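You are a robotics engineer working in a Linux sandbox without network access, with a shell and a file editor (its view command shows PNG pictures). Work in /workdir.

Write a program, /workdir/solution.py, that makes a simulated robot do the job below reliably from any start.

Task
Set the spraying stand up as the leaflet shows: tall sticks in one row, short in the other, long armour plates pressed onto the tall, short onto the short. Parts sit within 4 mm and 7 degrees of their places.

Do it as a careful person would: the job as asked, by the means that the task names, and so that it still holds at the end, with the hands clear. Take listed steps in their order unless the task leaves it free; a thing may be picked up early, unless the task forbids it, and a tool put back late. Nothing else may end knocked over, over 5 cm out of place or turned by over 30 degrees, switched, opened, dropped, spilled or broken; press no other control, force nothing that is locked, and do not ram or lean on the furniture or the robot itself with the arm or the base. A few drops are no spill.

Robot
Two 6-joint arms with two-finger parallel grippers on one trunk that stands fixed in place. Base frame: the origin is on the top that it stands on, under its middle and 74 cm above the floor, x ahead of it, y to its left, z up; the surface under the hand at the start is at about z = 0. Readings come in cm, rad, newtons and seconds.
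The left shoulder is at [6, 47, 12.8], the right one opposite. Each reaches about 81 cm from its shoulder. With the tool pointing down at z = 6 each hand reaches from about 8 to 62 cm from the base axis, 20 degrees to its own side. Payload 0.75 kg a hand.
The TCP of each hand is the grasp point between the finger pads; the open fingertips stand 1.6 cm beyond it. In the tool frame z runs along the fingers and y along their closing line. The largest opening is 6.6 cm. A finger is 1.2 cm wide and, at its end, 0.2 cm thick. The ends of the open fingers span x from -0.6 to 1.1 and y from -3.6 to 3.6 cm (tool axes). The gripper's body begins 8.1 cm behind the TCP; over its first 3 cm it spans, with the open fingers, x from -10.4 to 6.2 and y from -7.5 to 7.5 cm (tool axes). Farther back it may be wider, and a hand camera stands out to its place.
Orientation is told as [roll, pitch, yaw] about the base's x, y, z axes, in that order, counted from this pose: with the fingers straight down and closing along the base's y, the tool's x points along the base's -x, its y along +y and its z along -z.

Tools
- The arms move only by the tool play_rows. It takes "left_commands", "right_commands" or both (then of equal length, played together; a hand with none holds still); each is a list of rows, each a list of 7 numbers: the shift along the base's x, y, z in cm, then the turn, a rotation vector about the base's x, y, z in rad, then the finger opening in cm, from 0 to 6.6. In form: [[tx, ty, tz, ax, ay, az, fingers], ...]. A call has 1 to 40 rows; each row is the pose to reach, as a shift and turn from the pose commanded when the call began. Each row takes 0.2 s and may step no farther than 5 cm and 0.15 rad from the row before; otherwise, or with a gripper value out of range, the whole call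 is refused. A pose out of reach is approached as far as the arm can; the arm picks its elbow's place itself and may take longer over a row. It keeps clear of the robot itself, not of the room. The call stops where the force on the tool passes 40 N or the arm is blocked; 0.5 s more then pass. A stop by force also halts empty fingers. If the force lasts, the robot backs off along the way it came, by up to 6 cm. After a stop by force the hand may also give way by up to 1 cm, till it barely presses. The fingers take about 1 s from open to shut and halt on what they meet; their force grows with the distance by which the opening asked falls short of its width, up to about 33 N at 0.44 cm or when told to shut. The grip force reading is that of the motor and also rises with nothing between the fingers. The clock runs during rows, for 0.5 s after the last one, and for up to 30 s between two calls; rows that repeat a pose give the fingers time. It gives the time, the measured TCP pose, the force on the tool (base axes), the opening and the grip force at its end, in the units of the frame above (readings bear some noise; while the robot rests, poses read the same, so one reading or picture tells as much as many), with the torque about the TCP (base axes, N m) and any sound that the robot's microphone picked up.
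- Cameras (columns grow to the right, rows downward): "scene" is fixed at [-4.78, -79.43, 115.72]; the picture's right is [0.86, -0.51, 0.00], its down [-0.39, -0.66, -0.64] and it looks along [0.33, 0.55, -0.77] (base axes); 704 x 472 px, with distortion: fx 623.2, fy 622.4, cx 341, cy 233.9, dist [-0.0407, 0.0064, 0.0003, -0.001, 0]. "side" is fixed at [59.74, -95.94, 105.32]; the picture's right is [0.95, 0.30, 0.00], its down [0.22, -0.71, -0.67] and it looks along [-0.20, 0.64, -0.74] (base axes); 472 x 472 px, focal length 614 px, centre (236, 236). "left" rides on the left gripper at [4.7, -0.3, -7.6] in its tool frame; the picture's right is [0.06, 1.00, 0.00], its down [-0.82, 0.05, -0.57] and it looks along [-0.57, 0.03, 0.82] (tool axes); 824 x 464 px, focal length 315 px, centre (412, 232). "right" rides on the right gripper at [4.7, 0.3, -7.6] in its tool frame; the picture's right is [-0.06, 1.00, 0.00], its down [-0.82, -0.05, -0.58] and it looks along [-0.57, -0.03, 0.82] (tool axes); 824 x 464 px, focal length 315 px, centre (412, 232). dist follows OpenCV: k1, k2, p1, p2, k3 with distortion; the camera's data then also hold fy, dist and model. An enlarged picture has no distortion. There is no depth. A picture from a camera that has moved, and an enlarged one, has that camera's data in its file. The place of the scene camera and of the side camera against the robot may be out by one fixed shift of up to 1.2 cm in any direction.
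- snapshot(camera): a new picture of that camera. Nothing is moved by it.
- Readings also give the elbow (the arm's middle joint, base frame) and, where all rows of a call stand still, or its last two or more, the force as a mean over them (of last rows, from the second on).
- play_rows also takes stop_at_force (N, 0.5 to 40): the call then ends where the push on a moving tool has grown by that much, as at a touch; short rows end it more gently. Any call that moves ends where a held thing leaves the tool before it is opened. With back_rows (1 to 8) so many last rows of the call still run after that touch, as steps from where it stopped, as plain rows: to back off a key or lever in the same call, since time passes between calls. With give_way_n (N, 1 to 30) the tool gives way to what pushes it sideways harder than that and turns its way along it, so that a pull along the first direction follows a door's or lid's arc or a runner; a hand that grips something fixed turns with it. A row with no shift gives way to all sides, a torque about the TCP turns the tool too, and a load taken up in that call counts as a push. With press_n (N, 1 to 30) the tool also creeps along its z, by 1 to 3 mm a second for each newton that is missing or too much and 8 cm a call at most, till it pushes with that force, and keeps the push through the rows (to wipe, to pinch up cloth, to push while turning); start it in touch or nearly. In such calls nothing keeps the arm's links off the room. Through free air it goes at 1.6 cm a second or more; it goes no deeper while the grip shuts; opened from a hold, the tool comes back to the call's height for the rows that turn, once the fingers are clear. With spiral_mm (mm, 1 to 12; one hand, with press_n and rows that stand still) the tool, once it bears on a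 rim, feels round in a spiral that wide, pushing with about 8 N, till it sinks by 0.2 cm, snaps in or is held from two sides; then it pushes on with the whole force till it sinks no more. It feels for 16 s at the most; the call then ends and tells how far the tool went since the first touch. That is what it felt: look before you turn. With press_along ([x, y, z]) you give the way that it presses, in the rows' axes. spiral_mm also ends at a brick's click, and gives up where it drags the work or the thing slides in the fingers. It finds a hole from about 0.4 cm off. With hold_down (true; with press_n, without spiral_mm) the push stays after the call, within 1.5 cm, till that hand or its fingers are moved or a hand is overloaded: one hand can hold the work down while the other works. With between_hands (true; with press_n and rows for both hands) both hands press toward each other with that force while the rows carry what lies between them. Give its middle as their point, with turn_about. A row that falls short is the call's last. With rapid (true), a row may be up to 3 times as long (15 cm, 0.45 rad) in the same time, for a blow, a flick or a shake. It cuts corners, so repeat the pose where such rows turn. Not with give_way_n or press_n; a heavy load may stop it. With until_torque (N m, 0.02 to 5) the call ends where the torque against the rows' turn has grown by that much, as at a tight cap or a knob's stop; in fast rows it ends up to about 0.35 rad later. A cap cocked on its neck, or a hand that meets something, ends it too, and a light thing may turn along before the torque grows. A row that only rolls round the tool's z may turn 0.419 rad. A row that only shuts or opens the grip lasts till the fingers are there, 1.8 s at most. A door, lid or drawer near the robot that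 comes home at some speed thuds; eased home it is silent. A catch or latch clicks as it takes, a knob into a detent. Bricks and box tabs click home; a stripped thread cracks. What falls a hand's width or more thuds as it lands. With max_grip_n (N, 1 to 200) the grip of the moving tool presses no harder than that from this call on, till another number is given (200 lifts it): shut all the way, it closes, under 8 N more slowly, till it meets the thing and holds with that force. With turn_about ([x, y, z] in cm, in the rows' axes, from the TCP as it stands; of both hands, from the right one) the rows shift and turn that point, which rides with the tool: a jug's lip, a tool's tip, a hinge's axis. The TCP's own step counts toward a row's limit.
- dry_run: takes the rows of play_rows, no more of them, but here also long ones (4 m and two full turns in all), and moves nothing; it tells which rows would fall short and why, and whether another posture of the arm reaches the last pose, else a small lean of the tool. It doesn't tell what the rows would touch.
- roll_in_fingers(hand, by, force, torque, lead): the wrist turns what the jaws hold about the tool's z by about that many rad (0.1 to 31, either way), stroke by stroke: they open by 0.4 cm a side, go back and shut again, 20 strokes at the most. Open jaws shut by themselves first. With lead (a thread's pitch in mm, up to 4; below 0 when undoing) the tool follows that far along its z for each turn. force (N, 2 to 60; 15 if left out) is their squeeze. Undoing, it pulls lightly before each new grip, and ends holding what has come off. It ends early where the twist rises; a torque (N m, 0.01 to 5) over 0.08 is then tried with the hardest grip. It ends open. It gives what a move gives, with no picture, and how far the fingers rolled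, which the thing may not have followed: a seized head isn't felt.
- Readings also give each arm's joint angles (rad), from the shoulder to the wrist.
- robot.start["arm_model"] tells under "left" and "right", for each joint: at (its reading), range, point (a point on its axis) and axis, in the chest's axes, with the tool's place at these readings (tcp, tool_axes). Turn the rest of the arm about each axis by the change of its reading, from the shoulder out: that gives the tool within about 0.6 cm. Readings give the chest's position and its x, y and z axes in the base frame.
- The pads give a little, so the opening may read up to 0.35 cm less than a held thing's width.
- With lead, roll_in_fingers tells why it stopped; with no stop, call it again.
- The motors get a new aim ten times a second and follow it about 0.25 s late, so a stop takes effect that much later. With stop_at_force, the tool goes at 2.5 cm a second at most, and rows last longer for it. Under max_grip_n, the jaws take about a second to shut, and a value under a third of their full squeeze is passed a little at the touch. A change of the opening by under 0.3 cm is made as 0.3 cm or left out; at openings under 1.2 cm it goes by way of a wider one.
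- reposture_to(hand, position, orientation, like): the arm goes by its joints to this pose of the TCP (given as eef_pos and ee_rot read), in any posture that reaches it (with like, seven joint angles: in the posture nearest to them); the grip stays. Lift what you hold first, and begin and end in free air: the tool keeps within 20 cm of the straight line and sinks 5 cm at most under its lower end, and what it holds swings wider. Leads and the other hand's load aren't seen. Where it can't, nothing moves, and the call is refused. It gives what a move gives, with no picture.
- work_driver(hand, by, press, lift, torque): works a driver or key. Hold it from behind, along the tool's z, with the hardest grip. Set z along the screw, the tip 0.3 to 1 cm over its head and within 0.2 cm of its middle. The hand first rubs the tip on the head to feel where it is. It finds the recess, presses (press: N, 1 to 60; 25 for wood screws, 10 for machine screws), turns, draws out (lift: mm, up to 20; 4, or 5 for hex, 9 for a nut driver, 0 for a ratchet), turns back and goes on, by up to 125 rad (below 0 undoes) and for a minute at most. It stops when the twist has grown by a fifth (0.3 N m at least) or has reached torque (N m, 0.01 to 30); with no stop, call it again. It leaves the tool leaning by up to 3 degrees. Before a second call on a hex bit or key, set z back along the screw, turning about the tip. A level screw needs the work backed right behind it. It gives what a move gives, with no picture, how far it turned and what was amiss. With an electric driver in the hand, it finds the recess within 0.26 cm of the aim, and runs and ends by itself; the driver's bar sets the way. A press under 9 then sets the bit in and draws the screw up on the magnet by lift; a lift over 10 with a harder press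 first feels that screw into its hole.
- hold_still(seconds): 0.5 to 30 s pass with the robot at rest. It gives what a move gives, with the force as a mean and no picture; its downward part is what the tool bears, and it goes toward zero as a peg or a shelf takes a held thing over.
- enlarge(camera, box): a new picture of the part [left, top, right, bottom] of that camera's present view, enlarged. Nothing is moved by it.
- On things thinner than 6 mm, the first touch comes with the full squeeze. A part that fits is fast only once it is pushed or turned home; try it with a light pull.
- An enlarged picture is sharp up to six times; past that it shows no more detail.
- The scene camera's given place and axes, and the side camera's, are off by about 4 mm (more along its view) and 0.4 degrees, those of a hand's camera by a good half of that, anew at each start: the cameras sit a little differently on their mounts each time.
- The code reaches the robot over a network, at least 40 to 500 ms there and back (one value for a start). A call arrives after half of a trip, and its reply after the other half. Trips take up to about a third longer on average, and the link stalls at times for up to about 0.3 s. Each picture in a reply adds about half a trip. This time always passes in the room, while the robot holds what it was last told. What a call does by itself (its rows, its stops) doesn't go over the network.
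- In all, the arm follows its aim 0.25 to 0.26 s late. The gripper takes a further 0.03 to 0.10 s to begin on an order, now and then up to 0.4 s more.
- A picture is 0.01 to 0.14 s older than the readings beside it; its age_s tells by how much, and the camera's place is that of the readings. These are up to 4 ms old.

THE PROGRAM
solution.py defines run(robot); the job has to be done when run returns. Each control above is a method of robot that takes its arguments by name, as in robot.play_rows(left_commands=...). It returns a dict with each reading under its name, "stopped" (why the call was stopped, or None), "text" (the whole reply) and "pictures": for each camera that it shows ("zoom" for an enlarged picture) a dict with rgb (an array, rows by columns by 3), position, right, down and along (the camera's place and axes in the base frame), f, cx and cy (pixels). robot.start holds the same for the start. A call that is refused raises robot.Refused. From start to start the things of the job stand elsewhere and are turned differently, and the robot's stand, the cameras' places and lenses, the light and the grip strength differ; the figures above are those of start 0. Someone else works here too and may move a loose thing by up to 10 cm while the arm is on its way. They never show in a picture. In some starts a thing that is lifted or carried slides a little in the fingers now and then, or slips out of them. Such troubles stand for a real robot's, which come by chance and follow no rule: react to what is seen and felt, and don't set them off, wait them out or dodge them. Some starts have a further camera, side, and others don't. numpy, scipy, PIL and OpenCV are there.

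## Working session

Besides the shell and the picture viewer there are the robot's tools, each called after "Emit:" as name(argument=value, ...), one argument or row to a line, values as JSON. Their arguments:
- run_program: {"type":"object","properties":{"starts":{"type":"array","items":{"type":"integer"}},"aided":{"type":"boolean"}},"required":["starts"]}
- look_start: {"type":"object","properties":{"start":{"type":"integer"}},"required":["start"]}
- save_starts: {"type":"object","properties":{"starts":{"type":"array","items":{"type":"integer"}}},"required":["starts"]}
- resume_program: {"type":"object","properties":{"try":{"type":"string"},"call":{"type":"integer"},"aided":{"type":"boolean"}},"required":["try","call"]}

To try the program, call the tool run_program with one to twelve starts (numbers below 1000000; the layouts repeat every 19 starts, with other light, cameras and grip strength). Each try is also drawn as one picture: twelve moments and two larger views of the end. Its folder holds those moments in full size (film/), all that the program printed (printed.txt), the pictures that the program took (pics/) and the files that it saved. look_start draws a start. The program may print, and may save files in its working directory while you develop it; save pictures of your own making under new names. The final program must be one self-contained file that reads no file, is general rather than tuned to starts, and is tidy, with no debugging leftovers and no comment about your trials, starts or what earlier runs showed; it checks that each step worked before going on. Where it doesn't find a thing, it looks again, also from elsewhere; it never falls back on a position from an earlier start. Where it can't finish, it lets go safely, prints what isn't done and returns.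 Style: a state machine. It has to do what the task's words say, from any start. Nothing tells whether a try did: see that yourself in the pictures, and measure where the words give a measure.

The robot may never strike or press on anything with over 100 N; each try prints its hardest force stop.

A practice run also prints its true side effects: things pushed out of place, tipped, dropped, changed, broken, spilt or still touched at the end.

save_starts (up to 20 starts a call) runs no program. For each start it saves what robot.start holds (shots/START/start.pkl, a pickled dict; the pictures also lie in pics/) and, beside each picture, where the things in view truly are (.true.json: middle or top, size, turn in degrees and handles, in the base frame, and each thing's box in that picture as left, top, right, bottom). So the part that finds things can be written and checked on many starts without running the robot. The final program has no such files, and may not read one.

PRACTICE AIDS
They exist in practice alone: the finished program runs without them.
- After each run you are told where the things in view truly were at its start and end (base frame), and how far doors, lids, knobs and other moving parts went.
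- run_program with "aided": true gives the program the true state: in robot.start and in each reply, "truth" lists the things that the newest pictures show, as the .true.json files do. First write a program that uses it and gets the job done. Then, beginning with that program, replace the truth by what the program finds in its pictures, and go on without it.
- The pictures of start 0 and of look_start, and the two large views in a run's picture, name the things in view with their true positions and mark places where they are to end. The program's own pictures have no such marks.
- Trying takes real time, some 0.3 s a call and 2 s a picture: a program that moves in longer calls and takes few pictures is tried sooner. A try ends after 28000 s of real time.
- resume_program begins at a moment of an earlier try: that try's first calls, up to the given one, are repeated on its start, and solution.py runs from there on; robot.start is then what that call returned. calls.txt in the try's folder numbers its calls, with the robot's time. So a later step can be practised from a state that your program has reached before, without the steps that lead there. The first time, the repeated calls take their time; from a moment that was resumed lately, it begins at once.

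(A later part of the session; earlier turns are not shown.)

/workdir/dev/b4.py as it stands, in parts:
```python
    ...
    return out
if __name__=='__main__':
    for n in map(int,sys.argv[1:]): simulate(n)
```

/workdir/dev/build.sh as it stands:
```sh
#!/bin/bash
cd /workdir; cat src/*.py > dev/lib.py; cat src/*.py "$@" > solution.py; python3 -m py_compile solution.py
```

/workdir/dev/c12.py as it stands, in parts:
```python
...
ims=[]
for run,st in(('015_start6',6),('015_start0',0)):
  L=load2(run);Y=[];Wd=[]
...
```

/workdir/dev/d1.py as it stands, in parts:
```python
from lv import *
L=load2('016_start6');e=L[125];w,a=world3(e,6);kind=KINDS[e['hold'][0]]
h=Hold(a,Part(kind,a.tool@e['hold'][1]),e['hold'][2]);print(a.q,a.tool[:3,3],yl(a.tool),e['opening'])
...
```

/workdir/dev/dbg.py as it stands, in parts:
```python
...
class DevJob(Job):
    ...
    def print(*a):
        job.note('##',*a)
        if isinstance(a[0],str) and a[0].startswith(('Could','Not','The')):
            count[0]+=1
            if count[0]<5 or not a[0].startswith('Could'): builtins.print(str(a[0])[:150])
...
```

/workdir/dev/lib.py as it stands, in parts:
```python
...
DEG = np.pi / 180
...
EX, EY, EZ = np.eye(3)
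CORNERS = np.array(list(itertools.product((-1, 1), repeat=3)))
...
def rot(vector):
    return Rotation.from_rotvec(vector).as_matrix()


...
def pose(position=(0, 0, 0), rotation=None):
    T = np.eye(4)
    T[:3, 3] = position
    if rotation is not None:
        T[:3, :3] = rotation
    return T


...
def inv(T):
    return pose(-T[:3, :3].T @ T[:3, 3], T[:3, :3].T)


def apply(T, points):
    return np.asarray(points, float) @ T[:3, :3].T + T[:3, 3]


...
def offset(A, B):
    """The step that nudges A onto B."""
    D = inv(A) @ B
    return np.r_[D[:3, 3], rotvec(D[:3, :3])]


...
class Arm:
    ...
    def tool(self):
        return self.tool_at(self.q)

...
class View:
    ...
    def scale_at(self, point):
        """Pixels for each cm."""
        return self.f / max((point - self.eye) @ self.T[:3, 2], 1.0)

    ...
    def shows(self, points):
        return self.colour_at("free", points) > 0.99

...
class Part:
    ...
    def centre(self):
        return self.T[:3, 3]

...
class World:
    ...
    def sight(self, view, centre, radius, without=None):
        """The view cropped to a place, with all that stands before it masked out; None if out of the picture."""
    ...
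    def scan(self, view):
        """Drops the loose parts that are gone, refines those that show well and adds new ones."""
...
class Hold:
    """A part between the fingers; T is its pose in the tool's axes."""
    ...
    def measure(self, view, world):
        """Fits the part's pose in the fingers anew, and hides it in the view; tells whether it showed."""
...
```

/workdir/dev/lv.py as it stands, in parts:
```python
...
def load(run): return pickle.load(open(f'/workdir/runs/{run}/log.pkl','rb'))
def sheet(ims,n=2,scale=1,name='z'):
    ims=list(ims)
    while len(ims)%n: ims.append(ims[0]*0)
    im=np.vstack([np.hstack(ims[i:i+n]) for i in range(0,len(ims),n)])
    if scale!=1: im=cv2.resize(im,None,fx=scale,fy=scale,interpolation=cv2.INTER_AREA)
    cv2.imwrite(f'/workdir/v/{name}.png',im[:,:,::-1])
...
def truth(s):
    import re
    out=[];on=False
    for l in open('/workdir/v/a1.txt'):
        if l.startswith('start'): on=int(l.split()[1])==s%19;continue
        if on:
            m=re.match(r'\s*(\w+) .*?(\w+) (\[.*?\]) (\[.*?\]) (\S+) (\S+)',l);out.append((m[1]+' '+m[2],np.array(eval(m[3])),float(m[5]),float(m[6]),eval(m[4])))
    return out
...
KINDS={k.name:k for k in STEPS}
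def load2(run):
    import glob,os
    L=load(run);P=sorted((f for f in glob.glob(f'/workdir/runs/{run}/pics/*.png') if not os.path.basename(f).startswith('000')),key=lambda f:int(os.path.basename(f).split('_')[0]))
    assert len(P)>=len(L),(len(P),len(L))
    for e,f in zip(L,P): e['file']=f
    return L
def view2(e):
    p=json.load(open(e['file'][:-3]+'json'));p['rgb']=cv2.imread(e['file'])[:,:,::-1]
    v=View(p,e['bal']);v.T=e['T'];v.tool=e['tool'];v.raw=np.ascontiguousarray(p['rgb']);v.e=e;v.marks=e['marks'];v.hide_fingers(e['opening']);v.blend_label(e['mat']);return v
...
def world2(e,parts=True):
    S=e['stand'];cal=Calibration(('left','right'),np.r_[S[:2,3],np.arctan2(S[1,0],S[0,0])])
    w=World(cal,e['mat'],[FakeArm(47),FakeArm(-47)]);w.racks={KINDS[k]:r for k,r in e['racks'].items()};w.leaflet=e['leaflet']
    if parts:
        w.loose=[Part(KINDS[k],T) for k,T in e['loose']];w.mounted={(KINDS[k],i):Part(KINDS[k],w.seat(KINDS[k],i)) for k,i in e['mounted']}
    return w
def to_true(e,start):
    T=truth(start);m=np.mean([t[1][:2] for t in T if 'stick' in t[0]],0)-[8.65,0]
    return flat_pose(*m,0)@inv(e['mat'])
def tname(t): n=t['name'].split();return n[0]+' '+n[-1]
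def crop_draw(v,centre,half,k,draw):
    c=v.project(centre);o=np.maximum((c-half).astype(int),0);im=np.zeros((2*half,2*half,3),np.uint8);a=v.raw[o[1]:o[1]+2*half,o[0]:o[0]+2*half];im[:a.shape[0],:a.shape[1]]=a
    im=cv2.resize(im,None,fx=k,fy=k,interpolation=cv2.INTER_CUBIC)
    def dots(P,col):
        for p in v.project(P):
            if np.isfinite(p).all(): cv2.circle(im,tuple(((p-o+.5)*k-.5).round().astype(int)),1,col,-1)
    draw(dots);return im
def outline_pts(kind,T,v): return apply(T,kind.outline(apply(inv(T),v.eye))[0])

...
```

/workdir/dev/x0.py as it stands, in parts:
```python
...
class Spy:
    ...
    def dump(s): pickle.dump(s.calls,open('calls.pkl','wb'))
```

View /workdir/v/z.png

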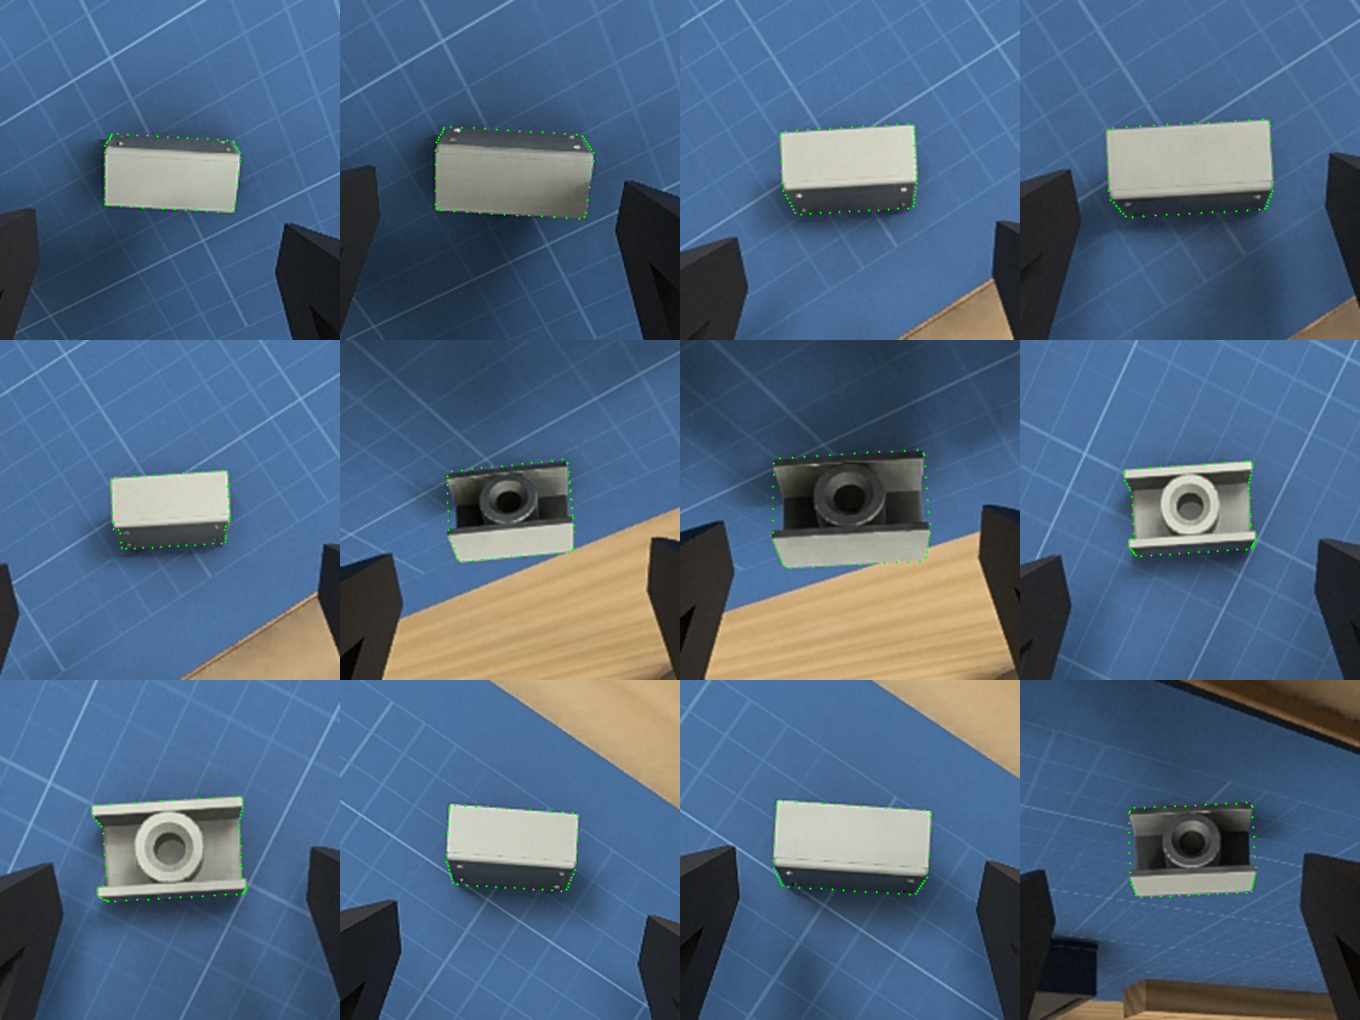

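```bash
cd /workdir/dev; cat > e1.py <<'E'
from lv import *
import multiprocessing as mp,collections
# fresh detection of plates in single views vs truth
RUNS=[('016_start2',2),('016_start5',5),('016_start9',9),('016_start3',3),('016_start1',1),('016_start6',6),('015_start0',0)]
def one(a):
    run,st,i,e=a;v=view2(e);w=world2(e);W=to_true(e,st);out=[]
    w.loose=[p for p in w.loose if isinstance(p.kind,Stick)]
    T=[t for t in (e['truth'] or []) if 'plate' in t['name'] and t['centre'][2]<5]
    w._cover=lambda v:None;w.scan(v);got=[p for p in w.loose if isinstance(p.kind,Plate)];used=set()
    for t in T:
        c=apply(inv(W),t['centre']);sc=v.scale_at(c)
        near=[p for p in got if np.linalg.norm(p.centre-c)<1.2]
        s=w.sight(v,c,3.0);vis=s is not None and s.shows(c+CORNERS*[1.6,1.6,.6]).mean()>.99
        if near:
            p=near[0];used.add(p);tilt=np.degrees(np.arccos(p.T[2,2]));yaw=np.degrees(np.arctan2(p.T[1,0],p.T[0,0]))
            r='kind' if p.kind.name!=tname(t) else 'att' if abs(tilt-t['tilt'])>15 else 'pose' if abs((yaw-t['yaw']+90)%180-90)>6 or np.linalg.norm(p.centre-c)>.5 else 'ok'
            if r=='ok' and t['tilt']==90: r='ok+' if np.sin(np.arctan2(p.T[1,2],p.T[0,2])-np.radians(t['yaw']))>0 else 'ok-'
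            out.append((run,i,r,sc,t['tilt'],tuple(t['centre']),p.kind.name,p.T))
        elif vis and sc>6: out.append((run,i,'miss',sc,t['tilt'],tuple(t['centre']),tname(t),pose(c)))
    for p in got:
        if p not in used and not any(np.linalg.norm(apply(W,p.centre)-t[1])<1.2 for t in truth(st)): out.append((run,i,'phantom',v.scale_at(p.centre),-1,tuple(p.centre.round(1)),p.kind.name,p.T))
    return out
def show(rows,name='z',n=6):
    ims=[];C={}
    for run,i,r,sc,tilt,c,k,T in rows:
        C.setdefault(run,None);C[run]=C[run] or load2(run);v=view2(C[run][i]);h=int(max(3.6*sc,25))
        im=cv2.resize(crop_draw(v,T[:3,3],h,max(1,round(110/h)),lambda d:d(outline_pts(KINDS[k],T,v),(0,255,0)) if r!='miss' else None),(220,220))
        cv2.putText(im,f'{run[-2:]} {i} {r} s{sc:.0f} t{tilt} {k[0]}',(2,12),0,0.42,(255,0,255),1,cv2.LINE_AA);ims.append(im)
    sheet(ims,n,name=name)
if __name__=='__main__':
    jobs=[]
    for run,st in RUNS:
        L=load2(run);jobs+=[(run,st,i,e) for i,e in enumerate(L) if e['marks'] and not e['hold'] and i>=12 and e['truth'] is not None]
    with mp.Pool(2) as P: R=sum(P.map(one,jobs,8),[])
    pickle.dump(R,open('/workdir/v/e1.pkl','wb'))
    for lo,hi in((6,9),(9,14),(14,99)):
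        for name,f in(('flat',lambda t:t==0),('tilt',lambda t:0<t<60),('side',lambda t:t>=60),('ph',lambda t:t<0)):
            print(lo,hi,name,dict(collections.Counter(r[2][:2] if r[2][:2]=='ok' else r[2] for r in R if lo<=r[3]<hi and f(r[4]))))
    S=collections.defaultdict(collections.Counter)
    for r in R:
        if r[2] in('ok+','ok-'): S[r[0][-2:],r[5]][r[2]]+=1
    print({k:(v['ok+'],v['ok-']) for k,v in S.items()})
E
cd ..; dev/build.sh; cd dev; time python3 e1.py; python3 - <<'E'
from e1 import *
R=pickle.load(open('/workdir/v/e1.pkl','rb'));rng=np.random.default_rng(0)
def pick(f,n): x=[r for r in R if f(r)];return [x[i] for i in rng.permutation(len(x))[:n]]
show(pick(lambda r:r[2]=='phantom',12)+pick(lambda r:r[2]=='miss' and r[3]>9,12)+pick(lambda r:r[2] in('kind','att','pose') and r[3]>9,12))
E
```

```text
6 9 flat {'ok': 8, 'pose': 2, 'miss': 6}
6 9 tilt {'att': 1}
6 9 side {'ok': 1, 'kind': 1}
6 9 ph {'phantom': 1}
9 14 flat {'kind': 3, 'miss': 9, 'ok': 45, 'att': 1, 'pose': 3}
9 14 tilt {'att': 1}
9 14 side {'ok': 5, 'kind': 1}
9 14 ph {'phantom': 2}
14 99 flat {'ok': 186, 'att': 8, 'kind': 3, 'miss': 10}
14 99 tilt {'att': 4, 'miss': 1, 'ok': 1}
14 99 side {'ok': 53, 'miss': 7}
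14 99 ph {'phantom': 22}
{('t2', (27.7, -5.2, 1.7)): (1, 3), ('t2', (24.5, 0.0, 1.7)): (1, 5), ('t2', (24.4, 4.9, 1.7)): (1, 5), ('t5', (47.1, 38.3, 0.9)): (3, 9), ('t5', (47.0, 17.8, 0.9)): (0, 1), ('t5', (50.1, 25.5, 0.9)): (0, 1), ('t5', (50.3, 25.9, 0.9)): (0, 1), ('t5', (22.6, 0.1, 1.7)): (0, 4), ('t9', (47.0, -1.7, 0.9)): (3, 2), ('t9', (13.7, -30.7, 0.9)): (12, 4)}
real	0m38.416s
user	1m12.268s
sys	0m3.344s
```

View /workdir/v/z.png

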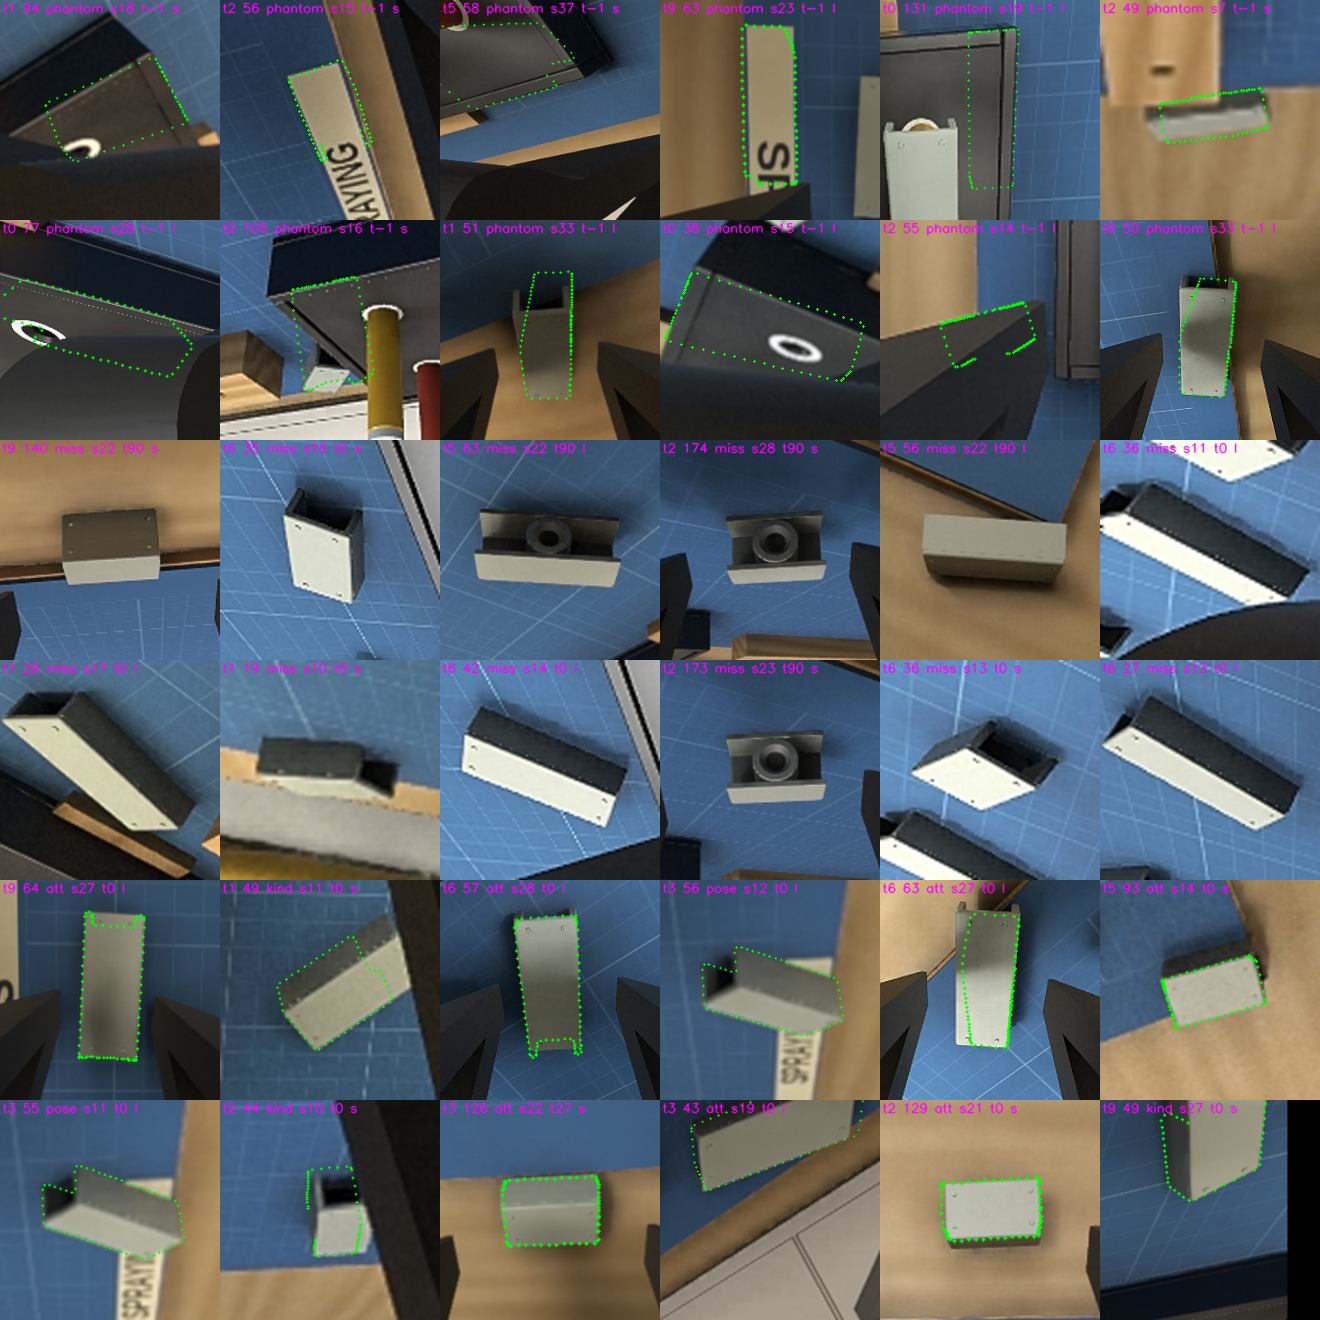

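```bash
cd /workdir/dev; grep -n -B6 -A8 "does not show" ../runs/016_start2/trace.txt | cut -c1-175 | head -34;  grep -h "^ALIGN>PRESS" ../runs/016_start*/trace.txt | sed 's/.*found \([0-9.]*\).*/\1/' | sort | tr '\n' ' '
```

```text
104-RELEASE>CHECK call 375-377 look 104 t 613.2 cpu 0.0 
105-CHECK>CHOOSE call 377-378 look 105 t None cpu 0.1 [-0.01  0.03  0.   -0.47 -0.01 -0.61]False
106-CHOOSE>APPROACH call 378-378 look 105 t None cpu 0.4 left short plate [23.19 -7.14  1.42] up[-0.  0.  1.] w1.8 -> 7 cost 3.1 z[ 0.12 -0.06 -0.99]
107-APPROACH>GRIP call 378-382 look 106 t None cpu 0.5 
108-GRIP>CARRY call 382-387 look 107 t 633.8 cpu 0.3 
109-CARRY>ALIGN call 387-389 look 108 t 637.9 cpu 0.1  hold [-0.06 -0.02  1.27] found 0.82 seen 1.00 miss [0.03 3.89]
110:## Could not line the part up just above its place: the short plate does not show in the fingers
111-ALIGN>RECOVER call 389-398 look 111 t None cpu 0.8  hold [-0.07 -0.01  1.36] found 0.47 seen 1.00 miss [0.07 1.35]
112-RECOVER>CARRY call 398-401 look 111 t 653.4 cpu 0.0  hold [-0.07 -0.01  1.36] found 0.47 seen 1.00 miss [0.34 3.72]
113-CARRY>ALIGN call 401-403 look 112 t 655.2 cpu 0.2  hold [-0.1  -0.02  1.34] found 0.60 seen 1.00 miss [0.15 3.13]
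114-ALIGN>CARRY call 403-404 look 113 t None cpu 0.3  hold [-0.02 -0.01  1.34] found 0.53 seen 1.00 miss [0.16 3.18]
115-CARRY>ALIGN call 404-407 look 114 t 663.2 cpu 0.2  hold [ 0.02 -0.    1.32] found 0.53 seen 1.00 miss [0.32 3.85]
116-ALIGN>CARRY call 407-408 look 115 t None cpu 0.1  hold [-0.06  0.    1.27] found 0.96 seen 1.00 miss [0.35 3.94]
117-CARRY>ALIGN call 408-411 look 116 t 670.7 cpu 0.1  hold [-0.06 -0.    1.27] found 0.98 seen 1.00 miss [0.48 2.64]
118-ALIGN>PRESS call 411-417 look 118 t None cpu 0.5  hold [-0.05 -0.01  1.31] found 0.61 seen 1.00 miss [0.1 1.5]
--
143-CHOOSE>APPROACH call 501-501 look 135 t None cpu 1.6 right short plate [26.7  -4.72  1.69] up[ 0. -1. -0.] w3.0 -> [23.46  0.4   1.45] cost 8.0 z[ 0.53 -0.31 -0.79]
144-APPROACH>CHOOSE call 501-503 look 136 t None cpu 0.2 
145-CHOOSE>APPROACH call 503-503 look 136 t None cpu 1.6 right short plate [ 45.51 -18.69   1.42] up[ 0. -0.  1.] w3.0 -> [23.46  0.4   1.45] cost 8.1 z[ 0.24  0.3  -0.92]
146-APPROACH>GRIP call 503-506 look 137 t None cpu 0.4 
147-GRIP>CARRY call 506-513 look 138 t 837.8 cpu 0.3 
148-CARRY>ALIGN call 513-515 look 139 t 842.7 cpu 0.1  hold [ 0.07 -0.01  1.36] found 0.88 seen 1.00 miss [0.15 3.39]
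149:## Could not line the part up just above its place: the short plate does not show in the fingers
150-ALIGN>RECOVER call 515-516 look 140 t None cpu 0.2  hold [ 0.07 -0.01  1.36] found 0.43 seen 1.00 miss [0.1  3.51]
151-RECOVER>CARRY call 516-516 look 140 t None cpu 0.0  hold [ 0.07 -0.01  1.36] found 0.43 seen 1.00 miss [0.1  3.51]
152-CARRY>ALIGN call 516-518 look 141 t 845.0 cpu 0.3  hold [ 0.07 -0.01  1.37] found 0.71 seen 1.00 miss [0.25 2.82]
153-ALIGN>SET_DOWN call 518-519 look 142 t None cpu 0.3  hold [ 0.08 -0.    1.35] found 0.71 seen 1.00 miss [0.3  2.81]
154-SET_DOWN>RELEASE call 519-522 look 142 t 850.8 cpu 0.0  hold [ 0.08 -0.    1.35] found 0.71 seen 1.00 miss [0.05 0.04]
155-RELEASE>CHECK call 522-524 look 142 t 854.8 cpu 0.0 
156-CHECK>CHOOSE call 524-525 look 143 t None cpu 0.2 
157-CHOOSE>APPROACH call 525-525 look 143 t None cpu 0.1 right short plate [23.4   0.36  1.45] up[ 0. -0.  1.] w1.8 -> 4 cost 2.7 z[ 0. -0. -1.]
0.51 0.61 0.61 0.62 0.64 0.72 0.72 0.74 0.75 0.75 0.76 0.77 0.79 0.79 0.80 0.80 0.81 0.81 0.84 0.84 0.85 0.87 0.87 0.88 0.90 0.91 0.91 0.91 0.91 0.92 0.92 0.95 0.96 0.96 0.97 0.98 0.98 0.98 
```

```bash
cd /workdir/dev; cat > d7.py <<'E'
from lv import *
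# run:look ... : held plate crops with the pose found by that look
ims=[]
for a in sys.argv[1:]:
    run,i=a.split(':');i=int(i);L=load2('016_start'+run if len(run)<3 else run);e=L[i];v=view2(e);kind=KINDS[e['hold'][0]];H=L[i+1]['hold'] if L[i+1]['hold'] else e['hold'];T=v.tool@H[1]
    im=crop_draw(v,T[:3,3],80,2,lambda d:d(outline_pts(kind,T,v),(0,255,0)));cv2.putText(im,a,(2,12),0,0.45,(255,0,255),1,cv2.LINE_AA);ims.append(im)
sheet(ims,4)
E
python3 d7.py 2:107 2:110 2:112 2:113 2:115 2:117 2:139 2:141 6:105 6:66 5:77 5:62
```

```text
(no output)
```

View /workdir/v/z.png

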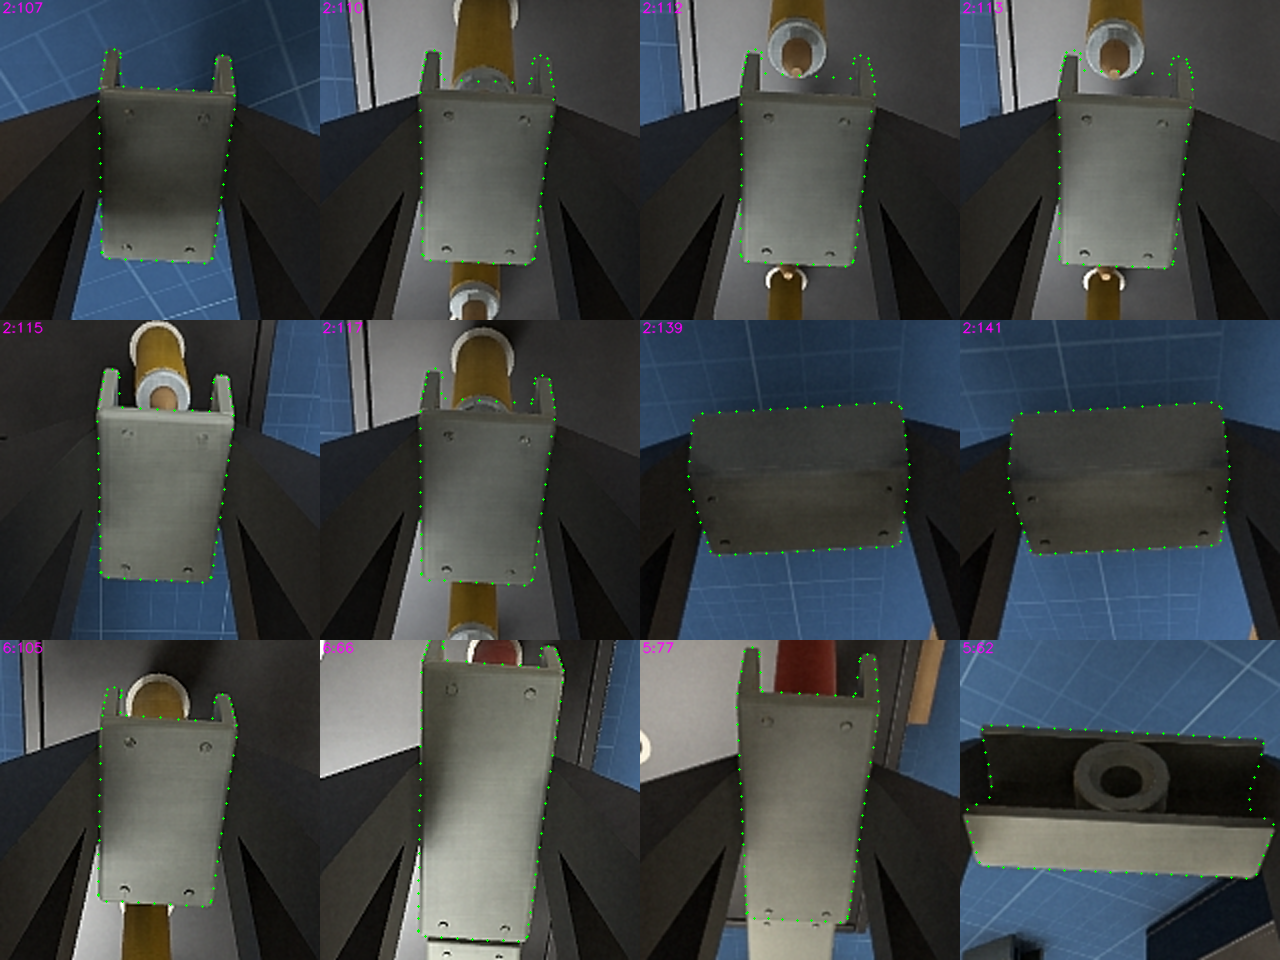

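```bash
cd /workdir; cp -r src src_016; cd dev; cat ed.py; cat > e2.py <<'E'
from lv import *
from e1 import RUNS
import multiprocessing as mp
# in-hand plate fits vs truth
class A: pass
def one(a):
    run,st,i,e=a;v=view2(e);w=world2(e);W=to_true(e,st);kind=KINDS[e['hold'][0]];arm=A();arm.tool=v.tool;arm.opening=e['opening']
    rng=np.random.default_rng(i);out=[]
    ts=[t for t in e['truth'] or [] if tname(t)==kind.name]
    if not ts: return []
    t=min(ts,key=lambda t:np.linalg.norm(apply(W,v.tool[:3,3])-t['centre']))
    for k in range(2):
        T0=e['hold'][1] if k==0 else Hold.PADS@pose((rng.normal(0,.25),0,rng.normal(0,.25)),rot(EY*rng.normal(0,7)*DEG))@inv(Hold.PADS)@e['hold'][1]
        h=Hold(arm,Part(kind,v.tool@T0),e['hold'][2]);fr=v.masks['free'];ok=h.measure(v,w);v.masks['free']=fr;T=W@v.tool@h.T
        foot=apply(T,-kind.half*EZ);err=T[:3,3]-t['centre']
        out.append((run,i,k,ok,h.fit.found,*(v.tool[:3,:3].T@err),np.degrees(np.arccos(T[2,2]))-t['tilt'],(np.degrees(np.arctan2(T[1,0],T[0,0]))-t['yaw']+90)%180-90,h.T))
    return out
if __name__=='__main__':
    jobs=[]
    for run,st in RUNS:
        L=load2(run);jobs+=[(run,st,i,e) for i,e in enumerate(L) if e['hold'] and 'plate' in e['hold'][0] and e['marks']]
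    with mp.Pool(2) as P: R=sum(P.map(one,jobs,8),[])
    pickle.dump(R,open('/workdir/v/e2.pkl','wb'))
    for k in(0,1):
        X=np.array([r[3:10] for r in R if r[2]==k],float);print(k,len(X),'ok',X[:,0].mean().round(3),'found',np.percentile(X[:,1],[0,5,25,50]),'mean',X[:,2:].mean(0),'sd',X[:,2:].std(0),'p98',np.percentile(np.abs(X[:,2:]),98,axis=0))
    D=np.array([offset(a[10],b[10]) for a,b in zip(R[::2],R[1::2])])*[1,1,1,57,57,57];print('repeat p90',np.percentile(np.abs(D),90,axis=0),'max',np.abs(D).max(0))
E
time python3 e2.py
```

```text
def sub(p,*pairs):
    p='/workdir/'+p;s=open(p).read()
    for a,b in zip(pairs[::2],pairs[1::2]):
        assert s.count(a)==1,(p,a,s.count(a))
        s=s.replace(a,b)
    open(p,'w').write(s)
def between(p,a,b,new):
    p='/workdir/'+p;s=open(p).read();i=s.index(a);j=s.index(b,i+1);open(p,'w').write(s[:i]+new+s[j:])
0 209 ok 0.995 found [0.41 0.58 0.78 0.88] mean [-0.03  0.03  0.07 -0.4  -0.04] sd [ 0.09  0.11  0.06 12.05  0.38] p98 [ 0.26  0.2   0.21 12.84  0.84]
1 209 ok 0.981 found [0.41 0.58 0.77 0.87] mean [-0.03  0.03  0.07  0.14 -0.05] sd [ 0.1   0.11  0.1  11.98  0.41] p98 [ 0.32  0.2   0.32 10.81  0.96]
repeat p90 [0.05 0.02 0.09 0.65 2.64 0.17] max [ 0.23  0.18  0.44 12.16 14.54  0.92]
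real	0m26.807s
user	0m49.484s
sys	0m1.749s
```

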